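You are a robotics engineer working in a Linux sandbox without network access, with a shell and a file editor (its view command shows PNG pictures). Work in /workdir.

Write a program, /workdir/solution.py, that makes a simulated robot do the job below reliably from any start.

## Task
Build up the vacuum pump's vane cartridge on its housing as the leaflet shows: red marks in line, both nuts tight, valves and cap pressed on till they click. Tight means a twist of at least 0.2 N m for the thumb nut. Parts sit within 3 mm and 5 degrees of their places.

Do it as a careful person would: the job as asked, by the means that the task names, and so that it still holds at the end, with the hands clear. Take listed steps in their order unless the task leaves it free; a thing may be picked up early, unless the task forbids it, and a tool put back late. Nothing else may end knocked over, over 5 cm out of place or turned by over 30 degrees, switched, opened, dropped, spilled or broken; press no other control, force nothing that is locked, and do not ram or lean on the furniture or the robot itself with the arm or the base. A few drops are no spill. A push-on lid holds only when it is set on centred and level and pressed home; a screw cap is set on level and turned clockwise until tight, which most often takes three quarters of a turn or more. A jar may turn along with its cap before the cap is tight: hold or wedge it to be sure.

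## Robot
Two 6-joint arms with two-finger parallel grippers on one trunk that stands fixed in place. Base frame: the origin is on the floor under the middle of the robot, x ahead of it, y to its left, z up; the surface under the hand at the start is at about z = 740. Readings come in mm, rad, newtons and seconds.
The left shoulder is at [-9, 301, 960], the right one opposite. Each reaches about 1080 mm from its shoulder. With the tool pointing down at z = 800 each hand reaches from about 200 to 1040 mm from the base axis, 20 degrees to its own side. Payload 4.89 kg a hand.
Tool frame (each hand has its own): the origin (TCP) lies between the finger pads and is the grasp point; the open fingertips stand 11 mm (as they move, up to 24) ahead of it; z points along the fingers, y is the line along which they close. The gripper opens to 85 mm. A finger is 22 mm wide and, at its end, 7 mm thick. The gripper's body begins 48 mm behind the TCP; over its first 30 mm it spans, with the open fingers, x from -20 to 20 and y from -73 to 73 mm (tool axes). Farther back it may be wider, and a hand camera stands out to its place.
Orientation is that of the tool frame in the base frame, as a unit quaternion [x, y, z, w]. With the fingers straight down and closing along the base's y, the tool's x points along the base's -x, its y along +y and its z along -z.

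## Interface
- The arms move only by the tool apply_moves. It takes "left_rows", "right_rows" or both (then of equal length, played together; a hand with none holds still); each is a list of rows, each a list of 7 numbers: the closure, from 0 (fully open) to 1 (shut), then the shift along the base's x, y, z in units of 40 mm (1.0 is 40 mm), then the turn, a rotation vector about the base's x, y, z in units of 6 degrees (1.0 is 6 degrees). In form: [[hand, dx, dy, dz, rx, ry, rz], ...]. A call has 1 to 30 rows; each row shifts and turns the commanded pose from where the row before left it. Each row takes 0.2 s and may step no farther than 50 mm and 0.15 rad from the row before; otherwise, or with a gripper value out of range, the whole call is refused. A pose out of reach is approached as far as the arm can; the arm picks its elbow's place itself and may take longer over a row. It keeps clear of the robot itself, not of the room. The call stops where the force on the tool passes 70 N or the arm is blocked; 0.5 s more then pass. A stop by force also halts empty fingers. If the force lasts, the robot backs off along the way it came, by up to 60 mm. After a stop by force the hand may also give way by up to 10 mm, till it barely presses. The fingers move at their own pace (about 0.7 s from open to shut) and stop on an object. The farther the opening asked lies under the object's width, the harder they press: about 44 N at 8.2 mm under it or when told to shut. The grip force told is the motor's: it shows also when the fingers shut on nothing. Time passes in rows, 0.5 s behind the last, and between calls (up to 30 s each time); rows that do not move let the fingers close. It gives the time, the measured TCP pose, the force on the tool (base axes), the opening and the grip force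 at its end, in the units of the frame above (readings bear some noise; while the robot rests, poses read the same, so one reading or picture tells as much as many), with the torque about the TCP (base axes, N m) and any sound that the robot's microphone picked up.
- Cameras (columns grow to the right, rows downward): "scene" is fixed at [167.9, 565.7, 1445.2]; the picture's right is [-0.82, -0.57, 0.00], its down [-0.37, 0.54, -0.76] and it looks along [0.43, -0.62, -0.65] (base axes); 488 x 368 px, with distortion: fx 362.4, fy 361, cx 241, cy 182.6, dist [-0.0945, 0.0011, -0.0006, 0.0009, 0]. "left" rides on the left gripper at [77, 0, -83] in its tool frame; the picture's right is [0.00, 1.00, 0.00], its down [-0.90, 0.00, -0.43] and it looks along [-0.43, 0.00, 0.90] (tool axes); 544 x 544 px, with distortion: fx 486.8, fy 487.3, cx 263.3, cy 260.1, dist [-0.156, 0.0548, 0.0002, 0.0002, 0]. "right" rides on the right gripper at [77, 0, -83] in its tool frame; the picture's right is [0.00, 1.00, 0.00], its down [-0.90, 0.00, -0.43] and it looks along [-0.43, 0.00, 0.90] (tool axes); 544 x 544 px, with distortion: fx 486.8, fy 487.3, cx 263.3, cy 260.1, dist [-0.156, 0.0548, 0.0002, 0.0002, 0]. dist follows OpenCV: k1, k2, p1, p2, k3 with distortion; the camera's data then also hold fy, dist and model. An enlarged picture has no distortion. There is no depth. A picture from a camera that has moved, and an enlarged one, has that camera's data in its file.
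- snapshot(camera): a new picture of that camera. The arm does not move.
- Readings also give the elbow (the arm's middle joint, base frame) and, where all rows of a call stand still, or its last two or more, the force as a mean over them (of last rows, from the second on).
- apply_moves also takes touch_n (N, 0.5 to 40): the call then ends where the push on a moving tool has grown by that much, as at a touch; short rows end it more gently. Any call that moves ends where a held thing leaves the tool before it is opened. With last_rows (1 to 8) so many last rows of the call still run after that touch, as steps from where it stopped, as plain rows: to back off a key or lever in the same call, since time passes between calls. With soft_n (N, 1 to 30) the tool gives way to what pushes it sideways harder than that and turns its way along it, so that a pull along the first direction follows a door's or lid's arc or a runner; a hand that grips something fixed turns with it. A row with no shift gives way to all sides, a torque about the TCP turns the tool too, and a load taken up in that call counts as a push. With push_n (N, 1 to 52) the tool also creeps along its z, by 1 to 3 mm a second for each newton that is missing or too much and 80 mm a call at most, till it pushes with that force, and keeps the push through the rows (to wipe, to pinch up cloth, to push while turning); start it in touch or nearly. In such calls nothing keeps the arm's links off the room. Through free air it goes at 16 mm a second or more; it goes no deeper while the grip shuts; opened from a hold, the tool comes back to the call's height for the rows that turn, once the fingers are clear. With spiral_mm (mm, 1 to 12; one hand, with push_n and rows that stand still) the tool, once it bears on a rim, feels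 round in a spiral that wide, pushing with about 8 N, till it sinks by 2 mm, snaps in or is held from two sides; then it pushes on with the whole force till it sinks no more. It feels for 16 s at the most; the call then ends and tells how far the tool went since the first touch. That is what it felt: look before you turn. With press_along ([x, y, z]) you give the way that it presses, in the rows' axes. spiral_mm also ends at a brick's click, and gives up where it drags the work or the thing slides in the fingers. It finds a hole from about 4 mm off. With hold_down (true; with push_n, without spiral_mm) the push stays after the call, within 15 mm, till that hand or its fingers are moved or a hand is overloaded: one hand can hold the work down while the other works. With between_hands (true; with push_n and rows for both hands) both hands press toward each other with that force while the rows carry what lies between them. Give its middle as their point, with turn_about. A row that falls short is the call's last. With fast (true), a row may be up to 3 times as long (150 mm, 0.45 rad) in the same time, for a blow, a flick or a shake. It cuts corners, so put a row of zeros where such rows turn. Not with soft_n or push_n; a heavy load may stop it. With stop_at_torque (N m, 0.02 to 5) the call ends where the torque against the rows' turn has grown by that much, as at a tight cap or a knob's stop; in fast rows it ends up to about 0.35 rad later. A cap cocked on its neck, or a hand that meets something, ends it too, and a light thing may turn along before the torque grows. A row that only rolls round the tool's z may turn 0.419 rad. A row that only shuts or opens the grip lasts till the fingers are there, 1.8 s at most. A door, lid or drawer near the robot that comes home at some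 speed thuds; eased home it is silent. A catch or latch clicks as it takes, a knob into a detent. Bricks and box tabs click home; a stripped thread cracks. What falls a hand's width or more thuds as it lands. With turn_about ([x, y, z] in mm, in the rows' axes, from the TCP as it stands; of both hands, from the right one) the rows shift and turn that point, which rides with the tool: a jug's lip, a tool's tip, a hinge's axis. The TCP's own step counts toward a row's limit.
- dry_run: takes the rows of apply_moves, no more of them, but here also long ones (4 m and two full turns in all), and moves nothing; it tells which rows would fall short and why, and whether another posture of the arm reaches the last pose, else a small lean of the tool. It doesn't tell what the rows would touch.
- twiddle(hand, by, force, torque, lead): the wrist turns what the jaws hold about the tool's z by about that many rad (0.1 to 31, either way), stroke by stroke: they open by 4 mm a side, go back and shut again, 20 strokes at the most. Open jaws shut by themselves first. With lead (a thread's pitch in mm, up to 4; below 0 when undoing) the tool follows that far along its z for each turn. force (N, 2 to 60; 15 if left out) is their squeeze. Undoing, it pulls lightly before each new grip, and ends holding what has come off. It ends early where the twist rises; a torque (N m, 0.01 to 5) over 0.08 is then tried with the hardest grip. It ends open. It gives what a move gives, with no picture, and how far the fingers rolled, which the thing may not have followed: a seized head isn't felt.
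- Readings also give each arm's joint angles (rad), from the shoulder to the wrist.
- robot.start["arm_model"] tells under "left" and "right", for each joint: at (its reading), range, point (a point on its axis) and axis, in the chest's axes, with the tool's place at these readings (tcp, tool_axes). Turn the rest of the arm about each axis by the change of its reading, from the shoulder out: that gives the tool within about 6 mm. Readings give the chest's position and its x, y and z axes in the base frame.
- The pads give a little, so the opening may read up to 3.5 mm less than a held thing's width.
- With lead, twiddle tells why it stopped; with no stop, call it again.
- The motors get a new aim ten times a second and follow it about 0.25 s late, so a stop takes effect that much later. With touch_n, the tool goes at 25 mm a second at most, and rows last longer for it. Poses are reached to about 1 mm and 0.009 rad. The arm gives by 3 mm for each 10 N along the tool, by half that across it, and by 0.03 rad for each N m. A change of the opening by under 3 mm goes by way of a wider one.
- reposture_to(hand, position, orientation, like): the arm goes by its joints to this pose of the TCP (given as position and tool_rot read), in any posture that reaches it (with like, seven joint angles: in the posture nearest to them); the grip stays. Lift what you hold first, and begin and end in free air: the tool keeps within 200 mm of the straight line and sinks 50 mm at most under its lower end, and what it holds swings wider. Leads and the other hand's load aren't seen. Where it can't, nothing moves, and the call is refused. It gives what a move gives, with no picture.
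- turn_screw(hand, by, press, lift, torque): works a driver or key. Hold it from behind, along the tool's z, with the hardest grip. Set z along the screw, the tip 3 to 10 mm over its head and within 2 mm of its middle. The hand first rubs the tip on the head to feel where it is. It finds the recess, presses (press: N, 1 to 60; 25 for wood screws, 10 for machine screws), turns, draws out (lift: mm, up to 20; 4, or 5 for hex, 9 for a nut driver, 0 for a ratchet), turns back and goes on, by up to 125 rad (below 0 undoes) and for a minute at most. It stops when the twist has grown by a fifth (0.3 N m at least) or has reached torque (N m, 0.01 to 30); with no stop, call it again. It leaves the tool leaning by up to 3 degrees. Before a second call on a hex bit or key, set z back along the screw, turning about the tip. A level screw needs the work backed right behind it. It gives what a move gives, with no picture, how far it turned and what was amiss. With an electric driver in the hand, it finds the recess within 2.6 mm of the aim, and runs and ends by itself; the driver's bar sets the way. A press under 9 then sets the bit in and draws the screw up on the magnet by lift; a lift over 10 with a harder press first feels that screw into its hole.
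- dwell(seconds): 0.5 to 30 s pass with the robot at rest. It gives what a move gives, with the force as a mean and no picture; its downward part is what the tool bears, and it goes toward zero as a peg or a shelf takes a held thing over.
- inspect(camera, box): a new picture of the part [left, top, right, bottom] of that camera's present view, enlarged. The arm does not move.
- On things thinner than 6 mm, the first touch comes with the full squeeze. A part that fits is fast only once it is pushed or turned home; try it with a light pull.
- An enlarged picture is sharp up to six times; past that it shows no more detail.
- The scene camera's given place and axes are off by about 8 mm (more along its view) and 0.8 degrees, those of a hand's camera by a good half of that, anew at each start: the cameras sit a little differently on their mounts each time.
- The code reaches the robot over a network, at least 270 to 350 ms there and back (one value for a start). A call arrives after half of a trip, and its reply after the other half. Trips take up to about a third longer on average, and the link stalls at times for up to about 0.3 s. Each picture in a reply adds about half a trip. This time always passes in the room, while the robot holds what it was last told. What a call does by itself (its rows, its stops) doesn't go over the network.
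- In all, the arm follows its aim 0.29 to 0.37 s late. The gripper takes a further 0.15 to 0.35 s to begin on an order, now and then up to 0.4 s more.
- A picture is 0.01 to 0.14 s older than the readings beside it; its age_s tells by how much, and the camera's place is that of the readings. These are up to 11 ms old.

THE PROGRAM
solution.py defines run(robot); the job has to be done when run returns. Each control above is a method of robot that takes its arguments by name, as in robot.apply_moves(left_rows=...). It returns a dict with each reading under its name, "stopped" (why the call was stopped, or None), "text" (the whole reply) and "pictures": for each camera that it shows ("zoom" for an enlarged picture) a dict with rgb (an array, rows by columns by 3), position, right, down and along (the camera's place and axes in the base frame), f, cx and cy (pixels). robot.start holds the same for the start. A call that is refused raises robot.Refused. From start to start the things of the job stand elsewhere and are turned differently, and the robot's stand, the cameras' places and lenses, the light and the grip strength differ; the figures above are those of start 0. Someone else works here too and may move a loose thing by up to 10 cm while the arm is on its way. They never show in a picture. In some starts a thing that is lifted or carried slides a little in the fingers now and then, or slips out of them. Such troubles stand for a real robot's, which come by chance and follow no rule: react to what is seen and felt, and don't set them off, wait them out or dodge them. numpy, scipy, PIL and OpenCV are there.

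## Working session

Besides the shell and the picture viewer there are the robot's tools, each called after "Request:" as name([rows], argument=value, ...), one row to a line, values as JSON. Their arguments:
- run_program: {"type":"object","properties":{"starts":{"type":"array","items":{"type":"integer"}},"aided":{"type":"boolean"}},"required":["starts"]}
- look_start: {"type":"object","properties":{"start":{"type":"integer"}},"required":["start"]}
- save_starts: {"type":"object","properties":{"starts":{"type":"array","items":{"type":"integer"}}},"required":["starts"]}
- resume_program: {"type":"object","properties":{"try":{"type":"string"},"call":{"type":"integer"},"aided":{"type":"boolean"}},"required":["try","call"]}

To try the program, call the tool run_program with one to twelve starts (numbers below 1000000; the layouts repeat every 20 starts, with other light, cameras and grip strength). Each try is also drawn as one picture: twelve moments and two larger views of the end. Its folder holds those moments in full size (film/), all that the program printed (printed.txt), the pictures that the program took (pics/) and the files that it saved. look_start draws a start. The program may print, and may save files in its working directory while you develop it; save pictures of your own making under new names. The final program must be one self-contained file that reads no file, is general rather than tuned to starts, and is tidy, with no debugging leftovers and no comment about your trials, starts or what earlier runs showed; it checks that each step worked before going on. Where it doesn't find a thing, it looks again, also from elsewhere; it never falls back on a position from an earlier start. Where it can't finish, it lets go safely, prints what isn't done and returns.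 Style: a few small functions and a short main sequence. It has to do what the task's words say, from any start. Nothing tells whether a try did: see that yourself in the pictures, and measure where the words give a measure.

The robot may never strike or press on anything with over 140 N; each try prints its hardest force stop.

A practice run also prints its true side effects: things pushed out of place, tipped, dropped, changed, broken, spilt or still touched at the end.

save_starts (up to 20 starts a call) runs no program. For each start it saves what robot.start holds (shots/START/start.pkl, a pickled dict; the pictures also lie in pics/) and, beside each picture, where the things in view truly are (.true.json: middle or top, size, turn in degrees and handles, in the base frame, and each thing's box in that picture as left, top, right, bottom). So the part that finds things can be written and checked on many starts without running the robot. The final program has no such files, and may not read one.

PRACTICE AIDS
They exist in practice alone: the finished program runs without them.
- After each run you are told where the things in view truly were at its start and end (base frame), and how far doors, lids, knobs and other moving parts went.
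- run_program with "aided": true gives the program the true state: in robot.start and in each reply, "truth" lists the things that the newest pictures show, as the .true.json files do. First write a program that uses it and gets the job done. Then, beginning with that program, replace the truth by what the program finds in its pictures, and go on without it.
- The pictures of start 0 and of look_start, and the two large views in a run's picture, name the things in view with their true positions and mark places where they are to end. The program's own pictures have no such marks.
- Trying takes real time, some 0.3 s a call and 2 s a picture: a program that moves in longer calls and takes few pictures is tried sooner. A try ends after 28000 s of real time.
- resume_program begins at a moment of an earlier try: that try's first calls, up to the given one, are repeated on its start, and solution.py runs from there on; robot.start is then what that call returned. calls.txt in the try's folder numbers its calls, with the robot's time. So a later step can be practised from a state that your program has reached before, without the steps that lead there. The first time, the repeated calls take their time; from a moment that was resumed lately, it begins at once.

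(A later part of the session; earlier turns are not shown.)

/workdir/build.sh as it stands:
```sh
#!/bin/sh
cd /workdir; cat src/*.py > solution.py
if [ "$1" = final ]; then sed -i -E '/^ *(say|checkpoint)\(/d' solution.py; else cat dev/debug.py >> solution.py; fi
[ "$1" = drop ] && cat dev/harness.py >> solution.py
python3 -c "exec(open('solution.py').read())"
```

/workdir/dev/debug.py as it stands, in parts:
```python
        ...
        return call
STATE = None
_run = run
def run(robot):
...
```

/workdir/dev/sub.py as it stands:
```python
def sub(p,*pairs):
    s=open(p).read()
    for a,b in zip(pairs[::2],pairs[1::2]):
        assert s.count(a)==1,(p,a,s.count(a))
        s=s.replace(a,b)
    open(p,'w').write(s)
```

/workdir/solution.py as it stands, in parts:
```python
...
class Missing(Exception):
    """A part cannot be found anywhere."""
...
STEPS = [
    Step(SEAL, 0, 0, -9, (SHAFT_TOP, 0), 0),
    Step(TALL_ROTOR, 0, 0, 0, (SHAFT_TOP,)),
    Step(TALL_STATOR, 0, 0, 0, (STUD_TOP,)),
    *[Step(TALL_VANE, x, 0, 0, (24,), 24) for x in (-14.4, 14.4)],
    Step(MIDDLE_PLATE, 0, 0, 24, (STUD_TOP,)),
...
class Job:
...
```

```bash
cd /workdir && python3 - <<'E'
exec(open('dev/sub.py').read())
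sub('dev/debug.py', "STATE = None\n", '''_calibrate, _NCAL = calibrate, [0]
def calibrate(views, *rest):
    _NCAL[0] += 1
    pickle.dump(([(v.picture, v.camera.offset) for v in views], rest), open(f"cal{_NCAL[0]}.pkl", "wb"))
    return _calibrate(views, *rest)
STATE = None
''')
E
./build.sh && cat >> solution.py <<'E'
STEPS_ALL = list(STEPS)
def _only(job, step): raise Missing("explore only")
Job.complete = _only
E
```

```text
(no output)
```

Request:
run_program(starts=[160,147,178,174,128,112,159,155,131,118,145,167], aided=true)

```text
start 160: the program ran to its end; ended at 87 s after 49 calls; force stops 0; side effects: none; picture: runs/020_start160/film.png
truly, at the start (base frame, mm): shaft seal middle [790.0, -171.0, 744.0], turned 15.0 degrees; tall rotor middle [780.0, -56.0, 752.0], turned -8.0 degrees; tall stator middle [534.0, 112.0, 752.0], turned -99.0 degrees; tall vane middle [728.0, -206.0, 764.0], turned -90.0 degrees; tall vane middle [728.0, -242.0, 764.0], turned -90.0 degrees; short rotor middle [660.0, 210.0, 748.0], turned -47.0 degrees; short stator middle [565.0, 302.0, 748.0], turned -32.0 degrees; short vane middle [629.0, -102.0, 748.0], turned -17.0 degrees; short vane middle [653.0, -1.0, 748.0], turned 47.0 degrees; middle plate middle [658.0, 77.0, 745.0], turned 112.0 degrees; end cover middle [544.0, -347.0, 749.0], turned 80.0 degrees; dowel pin middle [764.0, -224.0, 794.0], turned -90.0 degrees; spacer collar middle [575.0, -249.0, 745.0], turned -172.0 degrees; dowel pin middle [764.0, -296.0, 794.0], turned -90.0 degrees; spacer collar middle [508.0, -437.0, 745.0], turned 32.0 degrees; thumb nut middle [501.0, -75.0, 747.0], turned -77.0 degrees
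truly, at the end (base frame, mm): shaft seal middle [790.0, -171.0, 744.0], turned 15.0 degrees; tall rotor middle [780.0, -56.0, 752.0], turned -8.0 degrees; tall stator middle [534.0, 112.0, 752.0], turned -99.0 degrees; tall vane middle [728.0, -206.0, 764.0], turned -90.0 degrees; tall vane middle [728.0, -242.0, 764.0], turned -90.0 degrees; short rotor middle [660.0, 210.0, 748.0], turned -47.0 degrees; short stator middle [565.0, 302.0, 748.0], turned -32.0 degrees; short vane middle [629.0, -102.0, 748.0], turned -17.0 degrees; short vane middle [653.0, -1.0, 748.0], turned 47.0 degrees; middle plate middle [658.0, 77.0, 745.0], turned 112.0 degrees; end cover middle [544.0, -347.0, 749.0], turned 80.0 degrees; dowel pin middle [764.0, -224.0, 794.0], turned -90.0 degrees; spacer collar middle [575.0, -249.0, 745.0], turned -172.0 degrees; dowel pin middle [764.0, -296.0, 794.0], turned -90.0 degrees; spacer collar middle [508.0, -437.0, 745.0], turned 32.0 degrees; thumb nut middle [501.0, -75.0, 747.0], turned -77.0 degrees
c27 41s right housing [715.92 -59.89 779.39] -90.03 0.70 
c48 75s left housing [719.18 -59.85 780.7 ] -90.08 0.77 
c48 75s parts [('dowel pin', 763, -224, 1.0), ('dowel pin', 763, -296, 1.0), ('short rotor', 662, 208, 0.98), ('shaft seal', 795, -172, 0.95), ('middle plate', 661, 75, 0.94), ('exhaust valve', 514, -147, 0.93), ('bearing cap', 625, -208, 0.92), ('tall vane', 727, -206, 0.9), ('tall vane', 727, -242, 0.9), ('short stator', 568, 301, 0.88), ('exhaust valve', 619, -434, 0.84), ('spacer collar', 573, -249, 0.84), ('tall stator', 536, 111, 0.81), ('spacer collar', 507, -437, 0.8), ('thumb nut', 502, -75, 0.79), ('end cover', 543, -347, 0.75), ('thumb nut', 769, -392, 0.74), ('tall rotor', 783, -56, 0.74), ('short vane', 655, 0, 0.71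), ('short vane', 631, -102, 0.54)] 
c48 75s == step 0 shaft seal 
Stopped, as explore only. Not done: shaft seal, tall rotor, tall stator, tall vane, tall vane, middle plate, short rotor, short stator, short vane, short vane, end cover, dowel pin, dowel pin, spacer collar, spacer collar, thumb nut, thumb nut, bearing cap, exhaust valve, exhaust valve.
c49 87s cpu 9.27 
............................................................................................................................................................................................................................................................................................................................................................................................................................................................................................................................................................................................................................................................................................................................................................................................................................................................................................................................................................................................................................................................................................................................................

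start 147: the program ran to its end; ended at 89 s after 49 calls; force stops 0; side effects: none; picture: runs/020_start147/film.png
truly, at the start (base frame, mm): shaft seal middle [494.0, -38.0, 744.0], turned 122.0 degrees; tall rotor middle [475.0, -147.0, 752.0], turned -75.0 degrees; tall stator middle [602.0, -172.0, 752.0], turned -133.0 degrees; tall vane middle [728.0, -306.0, 764.0], turned -90.0 degrees; tall vane middle [728.0, -342.0, 764.0], turned -90.0 degrees; short rotor middle [843.0, 99.0, 748.0], turned 99.0 degrees; short stator middle [668.0, 6.0, 748.0], turned -109.0 degrees; short vane middle [489.0, -295.0, 748.0], turned 12.0 degrees; short vane middle [813.0, -292.0, 748.0], turned 158.0 degrees; middle plate middle [683.0, 158.0, 745.0], turned 48.0 degrees; end cover middle [465.0, -368.0, 749.0], turned 174.0 degrees; dowel pin middle [764.0, -324.0, 794.0], turned -90.0 degrees; spacer collar middle [786.0, -453.0, 745.0], turned 35.0 degrees; dowel pin middle [764.0, -396.0, 794.0], turned -90.0 degrees; spacer collar middle [754.0, -84.0, 745.0], turned 149.0 degrees; thumb nut middle [729.0, -586.0, 747.0], turned 169.0 degrees
truly, at the end (base frame, mm): shaft seal middle [494.0, -38.0, 744.0], turned 122.0 degrees; tall rotor middle [475.0, -147.0, 752.0], turned -75.0 degrees; tall stator middle [602.0, -172.0, 752.0], turned -133.0 degrees; tall vane middle [728.0, -306.0, 764.0], turned -90.0 degrees; tall vane middle [728.0, -342.0, 764.0], turned -90.0 degrees; short rotor middle [843.0, 99.0, 748.0], turned 99.0 degrees; short stator middle [668.0, 6.0, 748.0], turned -109.0 degrees; short vane middle [489.0, -295.0, 748.0], turned 12.0 degrees; short vane middle [813.0, -292.0, 748.0], turned 158.0 degrees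; middle plate middle [683.0, 158.0, 745.0], turned 48.0 degrees; end cover middle [465.0, -368.0, 749.0], turned 174.0 degrees; dowel pin middle [764.0, -324.0, 794.0], turned -90.0 degrees; spacer collar middle [786.0, -453.0, 745.0], turned 35.0 degrees; dowel pin middle [764.0, -396.0, 794.0], turned -90.0 degrees; spacer collar middle [754.0, -84.0, 745.0], turned 149.0 degrees; thumb nut middle [729.0, -586.0, 747.0], turned 169.0 degrees
c27 41s right housing [ 714.94 -159.82  781.42] -90.01 0.72 
c48 75s left housing [ 715.87 -159.74  779.16] -89.95 0.77 
c48 75s parts [('dowel pin', 762, -324, 1.0), ('dowel pin', 762, -396, 1.0), ('tall vane', 726, -306, 0.9), ('tall vane', 726, -342, 0.9), ('bearing cap', 816, -405, 0.88), ('tall rotor', 473, -145, 0.87), ('short rotor', 841, 100, 0.84), ('exhaust valve', 805, -132, 0.81), ('middle plate', 681, 158, 0.81), ('tall stator', 599, -172, 0.81), ('short stator', 666, 6, 0.81), ('exhaust valve', 587, -84, 0.81), ('end cover', 463, -367, 0.75), ('thumb nut', 685, -440, 0.73), ('thumb nut', 726, -585, 0.71), ('short vane', 486, -294, 0.67), ('spacer collar', 783, -452, 0.65), ('shaft seal', 493, -38, 0.64), ('spacer collar', 753, -85, 0.61), ('short vane', 809, -289, 0.59), ('thumb nut', 585, 379, 0.5)] 
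c48 75s == step 0 shaft seal 
Stopped, as explore only. Not done: shaft seal, tall rotor, tall stator, tall vane, tall vane, middle plate, short rotor, short stator, short vane, short vane, end cover, dowel pin, dowel pin, spacer collar, spacer collar, thumb nut, thumb nut, bearing cap, exhaust valve, exhaust valve.
c49 89s cpu 11.22 
............................................................................................................................................................................................................................................................................................................................................................................................................................................................................................................................................................................................................................................................................................................................................................................................................................................................................................................................................................................................................................................................................................................................................

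start 178: the program ran to its end; ended at 86 s after 49 calls; force stops 0; side effects: none; picture: runs/020_start178/film.png
truly, at the start (base frame, mm): shaft seal middle [578.0, -449.0, 744.0], turned 147.0 degrees; tall rotor middle [683.0, 130.0, 752.0], turned 30.0 degrees; tall stator middle [750.0, 41.0, 752.0], turned 171.0 degrees; tall vane middle [728.0, -256.0, 764.0], turned -90.0 degrees; tall vane middle [728.0, -292.0, 764.0], turned -90.0 degrees; short rotor middle [555.0, 134.0, 748.0], turned 113.0 degrees; short stator middle [483.0, -75.0, 748.0], turned -99.0 degrees; short vane middle [517.0, -194.0, 748.0], turned 174.0 degrees; short vane middle [682.0, -119.0, 760.0], turned -63.0 degrees; middle plate middle [786.0, 277.0, 745.0], turned 7.0 degrees; end cover middle [384.0, -22.0, 749.0], turned 91.0 degrees; dowel pin middle [764.0, -274.0, 794.0], turned -90.0 degrees; spacer collar middle [569.0, -266.0, 745.0], turned 137.0 degrees; dowel pin middle [764.0, -346.0, 794.0], turned -90.0 degrees; spacer collar middle [780.0, -183.0, 745.0], turned -118.0 degrees; thumb nut middle [425.0, -231.0, 747.0], turned 51.0 degrees
truly, at the end (base frame, mm): shaft seal middle [578.0, -449.0, 744.0], turned 147.0 degrees; tall rotor middle [683.0, 130.0, 752.0], turned 30.0 degrees; tall stator middle [750.0, 41.0, 752.0], turned 171.0 degrees; tall vane middle [728.0, -256.0, 764.0], turned -90.0 degrees; tall vane middle [728.0, -292.0, 764.0], turned -90.0 degrees; short rotor middle [555.0, 134.0, 748.0], turned 113.0 degrees; short stator middle [483.0, -75.0, 748.0], turned -99.0 degrees; short vane middle [517.0, -194.0, 748.0], turned 174.0 degrees; short vane middle [682.0, -119.0, 760.0], turned -63.0 degrees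; middle plate middle [786.0, 277.0, 745.0], turned 7.0 degrees; end cover middle [384.0, -22.0, 749.0], turned 91.0 degrees; dowel pin middle [764.0, -274.0, 794.0], turned -90.0 degrees; spacer collar middle [569.0, -266.0, 745.0], turned 137.0 degrees; dowel pin middle [764.0, -346.0, 794.0], turned -90.0 degrees; spacer collar middle [780.0, -183.0, 745.0], turned -118.0 degrees; thumb nut middle [425.0, -231.0, 747.0], turned 51.0 degrees
c27 40s right housing [ 716.2  -109.75  779.78] -90.01 0.66 
c48 75s left housing [ 716.2  -109.83  779.62] -90.01 0.76 
c48 75s parts [('dowel pin', 764, -274, 1.0), ('dowel pin', 764, -346, 1.0), ('bearing cap', 791, -76, 0.93), ('exhaust valve', 684, -225, 0.92), ('tall stator', 749, 41, 0.91), ('short rotor', 554, 133, 0.91), ('tall vane', 728, -256, 0.9), ('tall vane', 728, -292, 0.9), ('tall rotor', 682, 129, 0.89), ('short stator', 482, -75, 0.87), ('end cover', 384, -22, 0.87), ('middle plate', 785, 276, 0.86), ('spacer collar', 780, -183, 0.83), ('exhaust valve', 694, -269, 0.77), ('thumb nut', 860, -404, 0.73), ('spacer collar', 568, -266, 0.7), ('thumb nut', 424, -231, 0.63), ('short vane', 517, -194, 0.62), ('short vane', 682, -118, 0.61), ('shaft seal', 577, -446, 0.55)] 
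c48 75s == step 0 shaft seal 
Stopped, as explore only. Not done: shaft seal, tall rotor, tall stator, tall vane, tall vane, middle plate, short rotor, short stator, short vane, short vane, end cover, dowel pin, dowel pin, spacer collar, spacer collar, thumb nut, thumb nut, bearing cap, exhaust valve, exhaust valve.
c49 86s cpu 8.96 
............................................................................................................................................................................................................................................................................................................................................................................................................................................................................................................................................................................................................................................................................................................................................................................................................................................................................................................................................................................................................................................................................................................................................

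start 174: the program ran to its end; ended at 87 s after 49 calls; force stops 0; side effects: none; picture: runs/020_start174/film.png
truly, at the start (base frame, mm): shaft seal middle [602.0, -333.0, 744.0], turned 58.0 degrees; tall rotor middle [680.0, 61.0, 752.0], turned 68.0 degrees; tall stator middle [574.0, 27.0, 752.0], turned 11.0 degrees; tall vane middle [728.0, -306.0, 764.0], turned -90.0 degrees; tall vane middle [728.0, -342.0, 764.0], turned -90.0 degrees; short rotor middle [742.0, 58.0, 748.0], turned 110.0 degrees; short stator middle [722.0, -37.0, 748.0], turned 92.0 degrees; short vane middle [594.0, -282.0, 748.0], turned -15.0 degrees; short vane middle [639.0, -111.0, 748.0], turned 104.0 degrees; middle plate middle [730.0, 158.0, 745.0], turned 37.0 degrees; end cover middle [504.0, -85.0, 749.0], turned 163.0 degrees; dowel pin middle [764.0, -324.0, 794.0], turned -90.0 degrees; spacer collar middle [548.0, -395.0, 745.0], turned -176.0 degrees; dowel pin middle [764.0, -396.0, 794.0], turned -90.0 degrees; spacer collar middle [551.0, -310.0, 745.0], turned 84.0 degrees; thumb nut middle [624.0, -402.0, 747.0], turned 11.0 degrees
truly, at the end (base frame, mm): shaft seal middle [602.0, -333.0, 744.0], turned 58.0 degrees; tall rotor middle [680.0, 61.0, 752.0], turned 68.0 degrees; tall stator middle [574.0, 27.0, 752.0], turned 11.0 degrees; tall vane middle [728.0, -306.0, 764.0], turned -90.0 degrees; tall vane middle [728.0, -342.0, 764.0], turned -90.0 degrees; short rotor middle [742.0, 58.0, 748.0], turned 110.0 degrees; short stator middle [722.0, -37.0, 748.0], turned 92.0 degrees; short vane middle [594.0, -282.0, 748.0], turned -15.0 degrees; short vane middle [639.0, -111.0, 748.0], turned 104.0 degrees; middle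 plate middle [730.0, 158.0, 745.0], turned 37.0 degrees; end cover middle [504.0, -85.0, 749.0], turned 163.0 degrees; dowel pin middle [764.0, -324.0, 794.0], turned -90.0 degrees; spacer collar middle [548.0, -395.0, 745.0], turned -176.0 degrees; dowel pin middle [764.0, -396.0, 794.0], turned -90.0 degrees; spacer collar middle [551.0, -310.0, 745.0], turned 84.0 degrees; thumb nut middle [624.0, -402.0, 747.0], turned 11.0 degrees
c27 40s right housing [ 715.94 -159.38  779.39] -89.85 0.76 
c48 74s left housing [ 715.48 -159.48  780.19] -89.89 0.74 
c48 74s parts [('dowel pin', 763, -323, 1.0), ('dowel pin', 763, -395, 1.0), ('exhaust valve', 692, -239, 0.95), ('middle plate', 728, 158, 0.94), ('tall rotor', 678, 60, 0.92), ('tall stator', 571, 27, 0.91), ('tall vane', 727, -305, 0.9), ('tall vane', 727, -341, 0.9), ('end cover', 502, -84, 0.89), ('short rotor', 740, 58, 0.88), ('bearing cap', 680, -302, 0.87), ('short vane', 637, -109, 0.86), ('short stator', 720, -35, 0.84), ('exhaust valve', 565, -158, 0.81), ('thumb nut', 623, -185, 0.77), ('thumb nut', 623, -401, 0.75), ('shaft seal', 601, -332, 0.74), ('spacer collar', 547, -394, 0.72), ('short vane', 593, -281, 0.69), ('spacer collar', 550, -309, 0.58), ('thumb nut', 585, 381, 0.5)] 
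c48 74s == step 0 shaft seal 
Stopped, as explore only. Not done: shaft seal, tall rotor, tall stator, tall vane, tall vane, middle plate, short rotor, short stator, short vane, short vane, end cover, dowel pin, dowel pin, spacer collar, spacer collar, thumb nut, thumb nut, bearing cap, exhaust valve, exhaust valve.
c49 87s cpu 11.23 
............................................................................................................................................................................................................................................................................................................................................................................................................................................................................................................................................................................................................................................................................................................................................................................................................................................................................................................................................................................................................................................................................................................................................

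start 128: the program ran to its end; ended at 88 s after 49 calls; force stops 0; side effects: none; picture: runs/020_start128/film.png
truly, at the start (base frame, mm): shaft seal middle [531.0, -244.0, 744.0], turned -42.0 degrees; tall rotor middle [903.0, 222.0, 752.0], turned -56.0 degrees; tall stator middle [516.0, 145.0, 752.0], turned -138.0 degrees; tall vane middle [728.0, -206.0, 764.0], turned -90.0 degrees; tall vane middle [728.0, -242.0, 764.0], turned -90.0 degrees; short rotor middle [779.0, -44.0, 748.0], turned -112.0 degrees; short stator middle [672.0, 106.0, 748.0], turned -19.0 degrees; short vane middle [593.0, -135.0, 748.0], turned -91.0 degrees; short vane middle [657.0, -147.0, 748.0], turned -154.0 degrees; middle plate middle [529.0, 259.0, 745.0], turned -7.0 degrees; end cover middle [410.0, -285.0, 749.0], turned -123.0 degrees; dowel pin middle [764.0, -224.0, 794.0], turned -90.0 degrees; spacer collar middle [599.0, -92.0, 745.0], turned 93.0 degrees; dowel pin middle [764.0, -296.0, 794.0], turned -90.0 degrees; spacer collar middle [681.0, -201.0, 745.0], turned 18.0 degrees; thumb nut middle [805.0, -135.0, 747.0], turned 107.0 degrees
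truly, at the end (base frame, mm): shaft seal middle [531.0, -244.0, 744.0], turned -42.0 degrees; tall rotor middle [903.0, 222.0, 752.0], turned -56.0 degrees; tall stator middle [516.0, 145.0, 752.0], turned -138.0 degrees; tall vane middle [728.0, -206.0, 764.0], turned -90.0 degrees; tall vane middle [728.0, -242.0, 764.0], turned -90.0 degrees; short rotor middle [779.0, -44.0, 748.0], turned -112.0 degrees; short stator middle [672.0, 106.0, 748.0], turned -19.0 degrees; short vane middle [593.0, -135.0, 748.0], turned -91.0 degrees; short vane middle [657.0, -147.0, 748.0], turned -154.0 degrees; middle plate middle [529.0, 259.0, 745.0], turned -7.0 degrees; end cover middle [410.0, -285.0, 749.0], turned -123.0 degrees; dowel pin middle [764.0, -224.0, 794.0], turned -90.0 degrees; spacer collar middle [599.0, -92.0, 745.0], turned 93.0 degrees; dowel pin middle [764.0, -296.0, 794.0], turned -90.0 degrees; spacer collar middle [681.0, -201.0, 745.0], turned 18.0 degrees; thumb nut middle [805.0, -135.0, 747.0], turned 107.0 degrees
c27 41s right housing [715.55 -59.86 780.21] -89.97 0.74 
c48 76s left housing [715.67 -60.22 779.83] -90.10 0.73 
c48 76s parts [('dowel pin', 763, -224, 1.0), ('dowel pin', 763, -296, 1.0), ('bearing cap', 652, -52, 0.95), ('exhaust valve', 667, -350, 0.91), ('tall vane', 727, -206, 0.9), ('tall vane', 727, -242, 0.9), ('exhaust valve', 618, -302, 0.89), ('tall stator', 515, 144, 0.88), ('end cover', 408, -284, 0.88), ('middle plate', 528, 257, 0.87), ('thumb nut', 805, -422, 0.86), ('short stator', 671, 105, 0.86), ('tall rotor', 900, 221, 0.82), ('spacer collar', 680, -201, 0.81), ('shaft seal', 530, -244, 0.79), ('short vane', 656, -147, 0.75), ('short rotor', 778, -43, 0.71), ('spacer collar', 598, -92, 0.7), ('thumb nut', 804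, -134, 0.69), ('short vane', 592, -135, 0.65), ('thumb nut', 584, 476, 0.54)] 
c48 76s == step 0 shaft seal 
Stopped, as explore only. Not done: shaft seal, tall rotor, tall stator, tall vane, tall vane, middle plate, short rotor, short stator, short vane, short vane, end cover, dowel pin, dowel pin, spacer collar, spacer collar, thumb nut, thumb nut, bearing cap, exhaust valve, exhaust valve.
c49 88s cpu 9.08 
............................................................................................................................................................................................................................................................................................................................................................................................................................................................................................................................................................................................................................................................................................................................................................................................................................................................................................................................................................................................................................................................................................................................................

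start 112: the program ran to its end; ended at 86 s after 49 calls; force stops 0; side effects: none; picture: runs/020_start112/film.png
truly, at the start (base frame, mm): shaft seal middle [835.0, 160.0, 744.0], turned -50.0 degrees; tall rotor middle [512.0, 6.0, 752.0], turned 94.0 degrees; tall stator middle [690.0, -124.0, 752.0], turned -85.0 degrees; tall vane middle [828.0, -206.0, 764.0], turned -90.0 degrees; tall vane middle [828.0, -242.0, 764.0], turned -90.0 degrees; short rotor middle [695.0, 106.0, 748.0], turned -3.0 degrees; short stator middle [650.0, 262.0, 748.0], turned -102.0 degrees; short vane middle [614.0, -256.0, 748.0], turned -157.0 degrees; short vane middle [943.0, -333.0, 748.0], turned 56.0 degrees; middle plate middle [924.0, 240.0, 745.0], turned 125.0 degrees; end cover middle [528.0, -96.0, 749.0], turned 179.0 degrees; dowel pin middle [864.0, -224.0, 794.0], turned -90.0 degrees; spacer collar middle [609.0, -197.0, 745.0], turned -145.0 degrees; dowel pin middle [864.0, -296.0, 794.0], turned -90.0 degrees; spacer collar middle [622.0, -274.0, 745.0], turned 69.0 degrees; thumb nut middle [687.0, -362.0, 747.0], turned 101.0 degrees
truly, at the end (base frame, mm): shaft seal middle [835.0, 160.0, 744.0], turned -50.0 degrees; tall stator middle [690.0, -124.0, 752.0], turned -85.0 degrees; tall vane middle [828.0, -206.0, 764.0], turned -90.0 degrees; tall vane middle [828.0, -242.0, 764.0], turned -90.0 degrees; short rotor middle [695.0, 106.0, 748.0], turned -3.0 degrees; short stator middle [650.0, 262.0, 748.0], turned -102.0 degrees; short vane middle [614.0, -256.0, 748.0], turned -157.0 degrees; short vane middle [943.0, -333.0, 748.0], turned 56.0 degrees; middle plate middle [924.0, 240.0, 745.0], turned 125.0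 degrees; end cover middle [528.0, -96.0, 749.0], turned 179.0 degrees; dowel pin middle [864.0, -224.0, 794.0], turned -90.0 degrees; spacer collar middle [609.0, -197.0, 745.0], turned -145.0 degrees; dowel pin middle [864.0, -296.0, 794.0], turned -90.0 degrees; spacer collar middle [622.0, -274.0, 745.0], turned 69.0 degrees; thumb nut middle [687.0, -362.0, 747.0], turned 101.0 degrees; exhaust valve middle [788.0, -258.0, 746.0], turned -165.0 degrees
c27 38s right housing [815.34 -59.73 780.28] -89.93 0.73 
c48 70s left housing [815.81 -59.68 779.9 ] -90.01 0.75 
c48 70s parts [('dowel pin', 862, -223, 1.0), ('dowel pin', 862, -295, 1.0), ('short rotor', 694, 106, 0.96), ('tall rotor', 511, 6, 0.94), ('tall vane', 826, -205, 0.9), ('tall vane', 826, -241, 0.9), ('bearing cap', 657, -21, 0.9), ('end cover', 527, -95, 0.9), ('middle plate', 923, 240, 0.88), ('short stator', 649, 261, 0.87), ('exhaust valve', 792, -183, 0.83), ('exhaust valve', 786, -257, 0.82), ('tall stator', 689, -124, 0.78), ('thumb nut', 685, -361, 0.78), ('shaft seal', 834, 160, 0.74), ('spacer collar', 621, -273, 0.73), ('spacer collar', 608, -197, 0.66), ('short vane', 613, -256, 0.65), ('thumb nut', 888, -361, 0.63), ('exhaust valve', 665, 384, 0.31)] 
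c48 70s == step 0 shaft seal 
Stopped, as explore only. Not done: shaft seal, tall rotor, tall stator, tall vane, tall vane, middle plate, short rotor, short stator, short vane, short vane, end cover, dowel pin, dowel pin, spacer collar, spacer collar, thumb nut, thumb nut, bearing cap, exhaust valve, exhaust valve.
c49 86s cpu 13.68 
............................................................................................................................................................................................................................................................................................................................................................................................................................................................................................................................................................................................................................................................................................................................................................................................................................................................................................................................................................................................................................................................................................................................................

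start 159: the program ran to its end; ended at 91 s after 49 calls; force stops 0; side effects: none; picture: runs/020_start159/film.png
truly, at the start (base frame, mm): shaft seal middle [623.0, -274.0, 744.0], turned -107.0 degrees; tall rotor middle [684.0, 23.0, 752.0], turned 159.0 degrees; tall stator middle [450.0, 91.0, 752.0], turned -20.0 degrees; tall vane middle [728.0, -256.0, 764.0], turned -90.0 degrees; tall vane middle [728.0, -292.0, 764.0], turned -90.0 degrees; short rotor middle [684.0, 111.0, 748.0], turned -88.0 degrees; short stator middle [584.0, 36.0, 748.0], turned -172.0 degrees; short vane middle [618.0, -326.0, 748.0], turned -69.0 degrees; short vane middle [757.0, -466.0, 748.0], turned -28.0 degrees; middle plate middle [719.0, 269.0, 745.0], turned 175.0 degrees; end cover middle [615.0, -73.0, 749.0], turned -32.0 degrees; dowel pin middle [764.0, -274.0, 794.0], turned -90.0 degrees; spacer collar middle [445.0, -237.0, 745.0], turned -68.0 degrees; dowel pin middle [764.0, -346.0, 794.0], turned -90.0 degrees; spacer collar middle [564.0, -300.0, 745.0], turned 145.0 degrees; thumb nut middle [446.0, -337.0, 747.0], turned -142.0 degrees
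truly, at the end (base frame, mm): shaft seal middle [623.0, -274.0, 744.0], turned -107.0 degrees; tall rotor middle [684.0, 23.0, 752.0], turned 159.0 degrees; tall stator middle [450.0, 91.0, 752.0], turned -20.0 degrees; tall vane middle [728.0, -256.0, 764.0], turned -90.0 degrees; tall vane middle [728.0, -292.0, 764.0], turned -90.0 degrees; short rotor middle [684.0, 111.0, 748.0], turned -88.0 degrees; short stator middle [584.0, 36.0, 748.0], turned -172.0 degrees; short vane middle [618.0, -326.0, 748.0], turned -69.0 degrees; short vane middle [757.0, -466.0, 748.0], turned -28.0 degrees; middle plate middle [719.0, 269.0, 745.0], turned 175.0 degrees; end cover middle [615.0, -73.0, 749.0], turned -32.0 degrees; dowel pin middle [764.0, -274.0, 794.0], turned -90.0 degrees; spacer collar middle [445.0, -237.0, 745.0], turned -68.0 degrees; dowel pin middle [764.0, -346.0, 794.0], turned -90.0 degrees; spacer collar middle [564.0, -300.0, 745.0], turned 145.0 degrees; thumb nut middle [446.0, -337.0, 747.0], turned -142.0 degrees
c27 42s right housing [ 715.83 -109.64  779.61] -89.86 0.77 
c48 79s left housing [ 715.87 -109.97  779.58] -89.96 0.75 
c48 79s parts [('dowel pin', 763, -273, 1.0), ('dowel pin', 763, -345, 1.0), ('bearing cap', 627, -441, 0.91), ('tall vane', 727, -255, 0.9), ('tall vane', 727, -291, 0.9), ('exhaust valve', 732, -182, 0.84), ('short stator', 583, 35, 0.83), ('shaft seal', 622, -274, 0.83), ('tall rotor', 682, 22, 0.82), ('exhaust valve', 594, -178, 0.81), ('middle plate', 719, 267, 0.81), ('short rotor', 683, 110, 0.81), ('spacer collar', 563, -300, 0.76), ('tall stator', 449, 89, 0.74), ('short vane', 756, -465, 0.73), ('end cover', 614, -72, 0.73), ('thumb nut', 808, -100, 0.72), ('spacer collar', 444, -237, 0.71), ('short vane',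 617, -326, 0.7), ('thumb nut', 445, -337, 0.68)] 
c48 79s == step 0 shaft seal 
Stopped, as explore only. Not done: shaft seal, tall rotor, tall stator, tall vane, tall vane, middle plate, short rotor, short stator, short vane, short vane, end cover, dowel pin, dowel pin, spacer collar, spacer collar, thumb nut, thumb nut, bearing cap, exhaust valve, exhaust valve.
c49 91s cpu 9.29 
............................................................................................................................................................................................................................................................................................................................................................................................................................................................................................................................................................................................................................................................................................................................................................................................................................................................................................................................................................................................................................................................................................................................................

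start 155: the program ran to its end; ended at 83 s after 49 calls; force stops 0; side effects: none; picture: runs/020_start155/film.png
truly, at the start (base frame, mm): shaft seal middle [765.0, 15.0, 744.0], turned -20.0 degrees; tall rotor middle [614.0, 44.0, 752.0], turned 30.0 degrees; tall stator middle [696.0, 305.0, 752.0], turned 106.0 degrees; tall vane middle [828.0, -206.0, 764.0], turned -90.0 degrees; tall vane middle [828.0, -242.0, 764.0], turned -90.0 degrees; short rotor middle [516.0, 121.0, 748.0], turned 133.0 degrees; short stator middle [741.0, 175.0, 748.0], turned -38.0 degrees; short vane middle [762.0, -40.0, 748.0], turned -95.0 degrees; short vane middle [902.0, -366.0, 748.0], turned -77.0 degrees; middle plate middle [858.0, 61.0, 745.0], turned -78.0 degrees; end cover middle [646.0, -59.0, 749.0], turned -162.0 degrees; dowel pin middle [864.0, -224.0, 794.0], turned -90.0 degrees; spacer collar middle [958.0, -324.0, 745.0], turned 30.0 degrees; dowel pin middle [864.0, -296.0, 794.0], turned -90.0 degrees; spacer collar middle [724.0, -213.0, 745.0], turned 174.0 degrees; thumb nut middle [784.0, -371.0, 747.0], turned -28.0 degrees
truly, at the end (base frame, mm): shaft seal middle [765.0, 15.0, 744.0], turned -20.0 degrees; tall rotor middle [614.0, 44.0, 752.0], turned 30.0 degrees; tall stator middle [696.0, 305.0, 752.0], turned 106.0 degrees; tall vane middle [828.0, -206.0, 764.0], turned -90.0 degrees; tall vane middle [828.0, -242.0, 764.0], turned -90.0 degrees; short stator middle [741.0, 175.0, 748.0], turned -38.0 degrees; short vane middle [762.0, -40.0, 748.0], turned -95.0 degrees; short vane middle [902.0, -366.0, 748.0], turned -77.0 degrees; middle plate middle [858.0, 61.0, 745.0], turned -78.0 degrees; end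 cover middle [646.0, -59.0, 749.0], turned -162.0 degrees; dowel pin middle [864.0, -224.0, 794.0], turned -90.0 degrees; spacer collar middle [958.0, -324.0, 745.0], turned 30.0 degrees; dowel pin middle [864.0, -296.0, 794.0], turned -90.0 degrees; spacer collar middle [724.0, -213.0, 745.0], turned 174.0 degrees; thumb nut middle [784.0, -371.0, 747.0], turned -28.0 degrees; exhaust valve middle [793.0, -141.0, 746.0], turned 42.0 degrees
c27 38s right housing [816.01 -59.49 779.37] -90.07 0.73 
c48 70s left housing [815.94 -59.66 778.99] -89.89 0.73 
c48 70s parts [('dowel pin', 863, -223, 1.0), ('dowel pin', 862, -295, 1.0), ('exhaust valve', 883, -60, 0.96), ('tall rotor', 612, 43, 0.96), ('short rotor', 515, 121, 0.95), ('tall stator', 695, 304, 0.91), ('bearing cap', 698, -350, 0.91), ('tall vane', 827, -205, 0.9), ('tall vane', 827, -241, 0.9), ('middle plate', 857, 60, 0.89), ('end cover', 645, -59, 0.89), ('short vane', 761, -40, 0.88), ('short stator', 740, 174, 0.85), ('shaft seal', 764, 14, 0.83), ('thumb nut', 655, -189, 0.83), ('exhaust valve', 793, -140, 0.82), ('spacer collar', 722, -212, 0.76), ('thumb nut', 783, -370, 0.76), ('spacer collar', 955, -323, 0.7), ('short vane', 900, -365, 0.56)] 
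c48 70s == step 0 shaft seal 
Stopped, as explore only. Not done: shaft seal, tall rotor, tall stator, tall vane, tall vane, middle plate, short rotor, short stator, short vane, short vane, end cover, dowel pin, dowel pin, spacer collar, spacer collar, thumb nut, thumb nut, bearing cap, exhaust valve, exhaust valve.
c49 83s cpu 10.23 
............................................................................................................................................................................................................................................................................................................................................................................................................................................................................................................................................................................................................................................................................................................................................................................................................................................................................................................................................................................................................................................................................................................................................

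start 131: the program ran to its end; ended at 92 s after 49 calls; force stops 0; side effects: none; picture: runs/020_start131/film.png
truly, at the start (base frame, mm): shaft seal middle [538.0, -449.0, 744.0], turned 35.0 degrees; tall rotor middle [796.0, -46.0, 752.0], turned -93.0 degrees; tall stator middle [479.0, -192.0, 752.0], turned -85.0 degrees; tall vane middle [728.0, -256.0, 764.0], turned -90.0 degrees; tall vane middle [728.0, -292.0, 764.0], turned -90.0 degrees; short rotor middle [713.0, 25.0, 748.0], turned -94.0 degrees; short stator middle [539.0, 70.0, 748.0], turned -170.0 degrees; short vane middle [643.0, -43.0, 748.0], turned -37.0 degrees; short vane middle [854.0, -367.0, 748.0], turned 140.0 degrees; middle plate middle [621.0, 195.0, 745.0], turned 120.0 degrees; end cover middle [614.0, -144.0, 749.0], turned 169.0 degrees; dowel pin middle [764.0, -274.0, 794.0], turned -90.0 degrees; spacer collar middle [779.0, -189.0, 745.0], turned -149.0 degrees; dowel pin middle [764.0, -346.0, 794.0], turned -90.0 degrees; spacer collar middle [697.0, -360.0, 745.0], turned -148.0 degrees; thumb nut middle [740.0, -479.0, 747.0], turned -150.0 degrees
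truly, at the end (base frame, mm): shaft seal middle [538.0, -449.0, 744.0], turned 35.0 degrees; tall rotor middle [796.0, -46.0, 752.0], turned -93.0 degrees; tall stator middle [479.0, -192.0, 752.0], turned -85.0 degrees; tall vane middle [728.0, -256.0, 764.0], turned -90.0 degrees; tall vane middle [728.0, -292.0, 764.0], turned -90.0 degrees; short rotor middle [713.0, 25.0, 748.0], turned -94.0 degrees; short vane middle [643.0, -43.0, 748.0], turned -37.0 degrees; short vane middle [854.0, -367.0, 748.0], turned 140.0 degrees; middle plate middle [621.0, 195.0, 745.0], turned 120.0 degrees; end cover middle [614.0, -144.0, 749.0], turned 169.0 degrees; dowel pin middle [764.0, -274.0, 794.0], turned -90.0 degrees; spacer collar middle [779.0, -189.0, 745.0], turned -149.0 degrees; dowel pin middle [764.0, -346.0, 794.0], turned -90.0 degrees; spacer collar middle [697.0, -360.0, 745.0], turned -148.0 degrees; thumb nut middle [740.0, -479.0, 747.0], turned -150.0 degrees; exhaust valve middle [580.0, -206.0, 746.0], turned 51.0 degrees
c27 42s right housing [ 715.86 -109.66  779.66] -90.03 0.77 
c48 78s left housing [ 715.82 -109.77  779.84] -89.91 0.76 
c48 78s parts [('dowel pin', 763, -273, 1.0), ('dowel pin', 763, -345, 1.0), ('short stator', 537, 69, 0.91), ('bearing cap', 634, -377, 0.91), ('tall vane', 727, -255, 0.9), ('tall vane', 727, -291, 0.9), ('middle plate', 620, 194, 0.88), ('exhaust valve', 579, -206, 0.87), ('tall stator', 478, -191, 0.84), ('exhaust valve', 632, -283, 0.83), ('end cover', 613, -144, 0.83), ('short rotor', 712, 24, 0.82), ('spacer collar', 696, -360, 0.79), ('tall rotor', 795, -46, 0.78), ('thumb nut', 738, -479, 0.77), ('spacer collar', 779, -188, 0.77), ('thumb nut', 498, -375, 0.75), ('short vane', 852, -366, 0.73), ('short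 vane', 642, -43, 0.68), ('shaft seal', 537, -447, 0.62)] 
c48 78s == step 0 shaft seal 
Stopped, as explore only. Not done: shaft seal, tall rotor, tall stator, tall vane, tall vane, middle plate, short rotor, short stator, short vane, short vane, end cover, dowel pin, dowel pin, spacer collar, spacer collar, thumb nut, thumb nut, bearing cap, exhaust valve, exhaust valve.
c49 91s cpu 10.84 
............................................................................................................................................................................................................................................................................................................................................................................................................................................................................................................................................................................................................................................................................................................................................................................................................................................................................................................................................................................................................................................................................................................................................

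start 118: the program ran to its end; ended at 87 s after 49 calls; force stops 0; side effects: none; picture: runs/020_start118/film.png
truly, at the start (base frame, mm): shaft seal middle [578.0, -449.0, 744.0], turned 147.0 degrees; tall rotor middle [683.0, 130.0, 752.0], turned 30.0 degrees; tall stator middle [750.0, 41.0, 752.0], turned 171.0 degrees; tall vane middle [728.0, -256.0, 764.0], turned -90.0 degrees; tall vane middle [728.0, -292.0, 764.0], turned -90.0 degrees; short rotor middle [555.0, 134.0, 748.0], turned 113.0 degrees; short stator middle [483.0, -75.0, 748.0], turned -99.0 degrees; short vane middle [517.0, -194.0, 748.0], turned 174.0 degrees; short vane middle [682.0, -119.0, 760.0], turned -63.0 degrees; middle plate middle [786.0, 277.0, 745.0], turned 7.0 degrees; end cover middle [384.0, -22.0, 749.0], turned 91.0 degrees; dowel pin middle [764.0, -274.0, 794.0], turned -90.0 degrees; spacer collar middle [569.0, -266.0, 745.0], turned 137.0 degrees; dowel pin middle [764.0, -346.0, 794.0], turned -90.0 degrees; spacer collar middle [780.0, -183.0, 745.0], turned -118.0 degrees; thumb nut middle [425.0, -231.0, 747.0], turned 51.0 degrees
truly, at the end (base frame, mm): shaft seal middle [578.0, -449.0, 744.0], turned 147.0 degrees; tall rotor middle [683.0, 130.0, 752.0], turned 30.0 degrees; tall stator middle [750.0, 41.0, 752.0], turned 171.0 degrees; tall vane middle [728.0, -256.0, 764.0], turned -90.0 degrees; tall vane middle [728.0, -292.0, 764.0], turned -90.0 degrees; short rotor middle [555.0, 134.0, 748.0], turned 113.0 degrees; short stator middle [483.0, -75.0, 748.0], turned -99.0 degrees; short vane middle [517.0, -194.0, 748.0], turned 174.0 degrees; short vane middle [682.0, -119.0, 760.0], turned -63.0 degrees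; middle plate middle [786.0, 277.0, 745.0], turned 7.0 degrees; end cover middle [384.0, -22.0, 749.0], turned 91.0 degrees; dowel pin middle [764.0, -274.0, 794.0], turned -90.0 degrees; spacer collar middle [569.0, -266.0, 745.0], turned 137.0 degrees; dowel pin middle [764.0, -346.0, 794.0], turned -90.0 degrees; spacer collar middle [780.0, -183.0, 745.0], turned -118.0 degrees; thumb nut middle [425.0, -231.0, 747.0], turned 51.0 degrees
c27 41s right housing [ 716.29 -109.75  779.36] -90.04 0.73 
c48 75s left housing [ 716.25 -109.62  779.65] -89.80 0.72 
c48 75s parts [('dowel pin', 763, -273, 1.0), ('dowel pin', 763, -345, 1.0), ('bearing cap', 791, -75, 0.95), ('short rotor', 555, 134, 0.94), ('exhaust valve', 684, -225, 0.94), ('tall stator', 750, 41, 0.91), ('exhaust valve', 694, -267, 0.91), ('tall vane', 727, -255, 0.9), ('tall vane', 727, -291, 0.9), ('short stator', 483, -74, 0.9), ('tall rotor', 682, 129, 0.88), ('end cover', 384, -22, 0.88), ('middle plate', 785, 276, 0.87), ('thumb nut', 860, -403, 0.83), ('short vane', 516, -193, 0.81), ('shaft seal', 577, -448, 0.81), ('spacer collar', 780, -182, 0.81), ('spacer collar', 568, -265, 0.79), ('thumb nut', 424, -230, 0.7), ('short vane', 858, -321, 0.65)] 
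c48 75s == step 0 shaft seal 
Stopped, as explore only. Not done: shaft seal, tall rotor, tall stator, tall vane, tall vane, middle plate, short rotor, short stator, short vane, short vane, end cover, dowel pin, dowel pin, spacer collar, spacer collar, thumb nut, thumb nut, bearing cap, exhaust valve, exhaust valve.
c49 86s cpu 8.89 
............................................................................................................................................................................................................................................................................................................................................................................................................................................................................................................................................................................................................................................................................................................................................................................................................................................................................................................................................................................................................................................................................................................................................

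start 145: the program ran to its end; ended at 83 s after 49 calls; force stops 0; side effects: none; picture: runs/020_start145/film.png
truly, at the start (base frame, mm): shaft seal middle [625.0, -279.0, 744.0], turned 165.0 degrees; tall rotor middle [519.0, 7.0, 752.0], turned -121.0 degrees; tall stator middle [631.0, 125.0, 752.0], turned -7.0 degrees; tall vane middle [728.0, -206.0, 764.0], turned -90.0 degrees; tall vane middle [728.0, -242.0, 764.0], turned -90.0 degrees; short rotor middle [612.0, -72.0, 748.0], turned 9.0 degrees; short stator middle [440.0, -101.0, 748.0], turned -138.0 degrees; short vane middle [603.0, -442.0, 748.0], turned -41.0 degrees; short vane middle [490.0, -384.0, 748.0], turned -5.0 degrees; middle plate middle [745.0, 113.0, 745.0], turned -75.0 degrees; end cover middle [546.0, -163.0, 749.0], turned 96.0 degrees; dowel pin middle [764.0, -224.0, 794.0], turned -90.0 degrees; spacer collar middle [577.0, -11.0, 745.0], turned -177.0 degrees; dowel pin middle [764.0, -296.0, 794.0], turned -90.0 degrees; spacer collar middle [617.0, -209.0, 745.0], turned 32.0 degrees; thumb nut middle [917.0, -351.0, 747.0], turned -124.0 degrees
truly, at the end (base frame, mm): shaft seal middle [625.0, -279.0, 744.0], turned 165.0 degrees; tall stator middle [631.0, 125.0, 752.0], turned -7.0 degrees; tall vane middle [728.0, -206.0, 764.0], turned -90.0 degrees; tall vane middle [728.0, -242.0, 764.0], turned -90.0 degrees; short rotor middle [612.0, -72.0, 748.0], turned 9.0 degrees; short stator middle [440.0, -101.0, 748.0], turned -138.0 degrees; short vane middle [603.0, -442.0, 748.0], turned -41.0 degrees; short vane middle [490.0, -384.0, 748.0], turned -5.0 degrees; middle plate middle [745.0, 113.0, 745.0], turned -75.0 degrees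; end cover middle [546.0, -163.0, 749.0], turned 96.0 degrees; dowel pin middle [764.0, -224.0, 794.0], turned -90.0 degrees; dowel pin middle [764.0, -296.0, 794.0], turned -90.0 degrees; spacer collar middle [617.0, -209.0, 745.0], turned 32.0 degrees; thumb nut middle [917.0, -351.0, 747.0], turned -124.0 degrees; exhaust valve middle [548.0, -359.0, 746.0], turned -139.0 degrees; thumb nut middle [826.0, -312.0, 747.0], turned -153.0 degrees
c27 39s right housing [715.93 -59.61 779.58] -89.96 0.74 
c48 72s left housing [716.22 -59.81 779.83] -90.02 0.77 
c48 72s parts [('dowel pin', 763, -223, 1.0), ('dowel pin', 763, -295, 1.0), ('bearing cap', 637, -363, 0.93), ('tall stator', 630, 124, 0.93), ('tall rotor', 519, 7, 0.93), ('tall vane', 727, -205, 0.9), ('tall vane', 727, -241, 0.9), ('exhaust valve', 547, -359, 0.89), ('short stator', 440, -101, 0.89), ('middle plate', 744, 112, 0.88), ('short rotor', 612, -71, 0.83), ('shaft seal', 624, -279, 0.79), ('spacer collar', 616, -209, 0.78), ('thumb nut', 825, -311, 0.77), ('exhaust valve', 513, -279, 0.76), ('thumb nut', 914, -350, 0.72), ('end cover', 544, -163, 0.7), ('spacer collar', 576, -11, 0.68), ('short vane', 489, -384, 0.66), ('short vane', 602, -440, 0.65)] 
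c48 72s == step 0 shaft seal 
Stopped, as explore only. Not done: shaft seal, tall rotor, tall stator, tall vane, tall vane, middle plate, short rotor, short stator, short vane, short vane, end cover, dowel pin, dowel pin, spacer collar, spacer collar, thumb nut, thumb nut, bearing cap, exhaust valve, exhaust valve.
c49 83s cpu 9.02 
............................................................................................................................................................................................................................................................................................................................................................................................................................................................................................................................................................................................................................................................................................................................................................................................................................................................................................................................................................................................................................................................................................................................................

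start 167: the program ran to its end; ended at 87 s after 49 calls; force stops 0; side effects: none; picture: runs/020_start167/film.png
truly, at the start (base frame, mm): shaft seal middle [494.0, -38.0, 744.0], turned 122.0 degrees; tall rotor middle [475.0, -147.0, 752.0], turned -75.0 degrees; tall stator middle [602.0, -172.0, 752.0], turned -133.0 degrees; tall vane middle [728.0, -306.0, 764.0], turned -90.0 degrees; tall vane middle [728.0, -342.0, 764.0], turned -90.0 degrees; short rotor middle [843.0, 99.0, 748.0], turned 99.0 degrees; short stator middle [668.0, 6.0, 748.0], turned -109.0 degrees; short vane middle [489.0, -295.0, 748.0], turned 12.0 degrees; short vane middle [813.0, -292.0, 748.0], turned 158.0 degrees; middle plate middle [683.0, 158.0, 745.0], turned 48.0 degrees; end cover middle [465.0, -368.0, 749.0], turned 174.0 degrees; dowel pin middle [764.0, -324.0, 794.0], turned -90.0 degrees; spacer collar middle [786.0, -453.0, 745.0], turned 35.0 degrees; dowel pin middle [764.0, -396.0, 794.0], turned -90.0 degrees; spacer collar middle [754.0, -84.0, 745.0], turned 149.0 degrees; thumb nut middle [729.0, -586.0, 747.0], turned 169.0 degrees
truly, at the end (base frame, mm): shaft seal middle [494.0, -38.0, 744.0], turned 122.0 degrees; tall rotor middle [475.0, -147.0, 752.0], turned -75.0 degrees; tall stator middle [602.0, -172.0, 752.0], turned -133.0 degrees; tall vane middle [728.0, -306.0, 764.0], turned -90.0 degrees; tall vane middle [728.0, -342.0, 764.0], turned -90.0 degrees; short rotor middle [843.0, 99.0, 748.0], turned 99.0 degrees; short stator middle [668.0, 6.0, 748.0], turned -109.0 degrees; short vane middle [489.0, -295.0, 748.0], turned 12.0 degrees; short vane middle [813.0, -292.0, 748.0], turned 158.0 degrees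; middle plate middle [683.0, 158.0, 745.0], turned 48.0 degrees; end cover middle [465.0, -368.0, 749.0], turned 174.0 degrees; dowel pin middle [764.0, -324.0, 794.0], turned -90.0 degrees; spacer collar middle [786.0, -453.0, 745.0], turned 35.0 degrees; dowel pin middle [764.0, -396.0, 794.0], turned -90.0 degrees; spacer collar middle [754.0, -84.0, 745.0], turned 149.0 degrees; exhaust valve middle [807.0, -132.0, 746.0], turned 154.0 degrees
c27 40s right housing [ 715.65 -159.75  779.82] -89.72 0.71 
c48 74s left housing [ 715.97 -159.83  779.4 ] -89.89 0.73 
c48 74s parts [('dowel pin', 763, -324, 1.0), ('dowel pin', 763, -396, 1.0), ('exhaust valve', 806, -132, 0.96), ('tall rotor', 474, -146, 0.93), ('exhaust valve', 588, -86, 0.92), ('tall vane', 727, -306, 0.9), ('tall vane', 727, -342, 0.9), ('middle plate', 682, 157, 0.88), ('short stator', 667, 5, 0.87), ('short rotor', 842, 99, 0.84), ('shaft seal', 493, -39, 0.83), ('bearing cap', 818, -405, 0.83), ('tall stator', 600, -172, 0.78), ('spacer collar', 753, -84, 0.75), ('short vane', 812, -291, 0.69), ('end cover', 464, -367, 0.68), ('thumb nut', 687, -439, 0.68), ('thumb nut', 728, -584, 0.68), ('short vane', 487, -294, 0.63), ('spacer collar', 784, -452, 0.58)] 
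c48 74s == step 0 shaft seal 
Stopped, as explore only. Not done: shaft seal, tall rotor, tall stator, tall vane, tall vane, middle plate, short rotor, short stator, short vane, short vane, end cover, dowel pin, dowel pin, spacer collar, spacer collar, thumb nut, thumb nut, bearing cap, exhaust valve, exhaust valve.
c49 87s cpu 10.81 
............................................................................................................................................................................................................................................................................................................................................................................................................................................................................................................................................................................................................................................................................................................................................................................................................................................................................................................................................................................................................................................................................................................................................
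```

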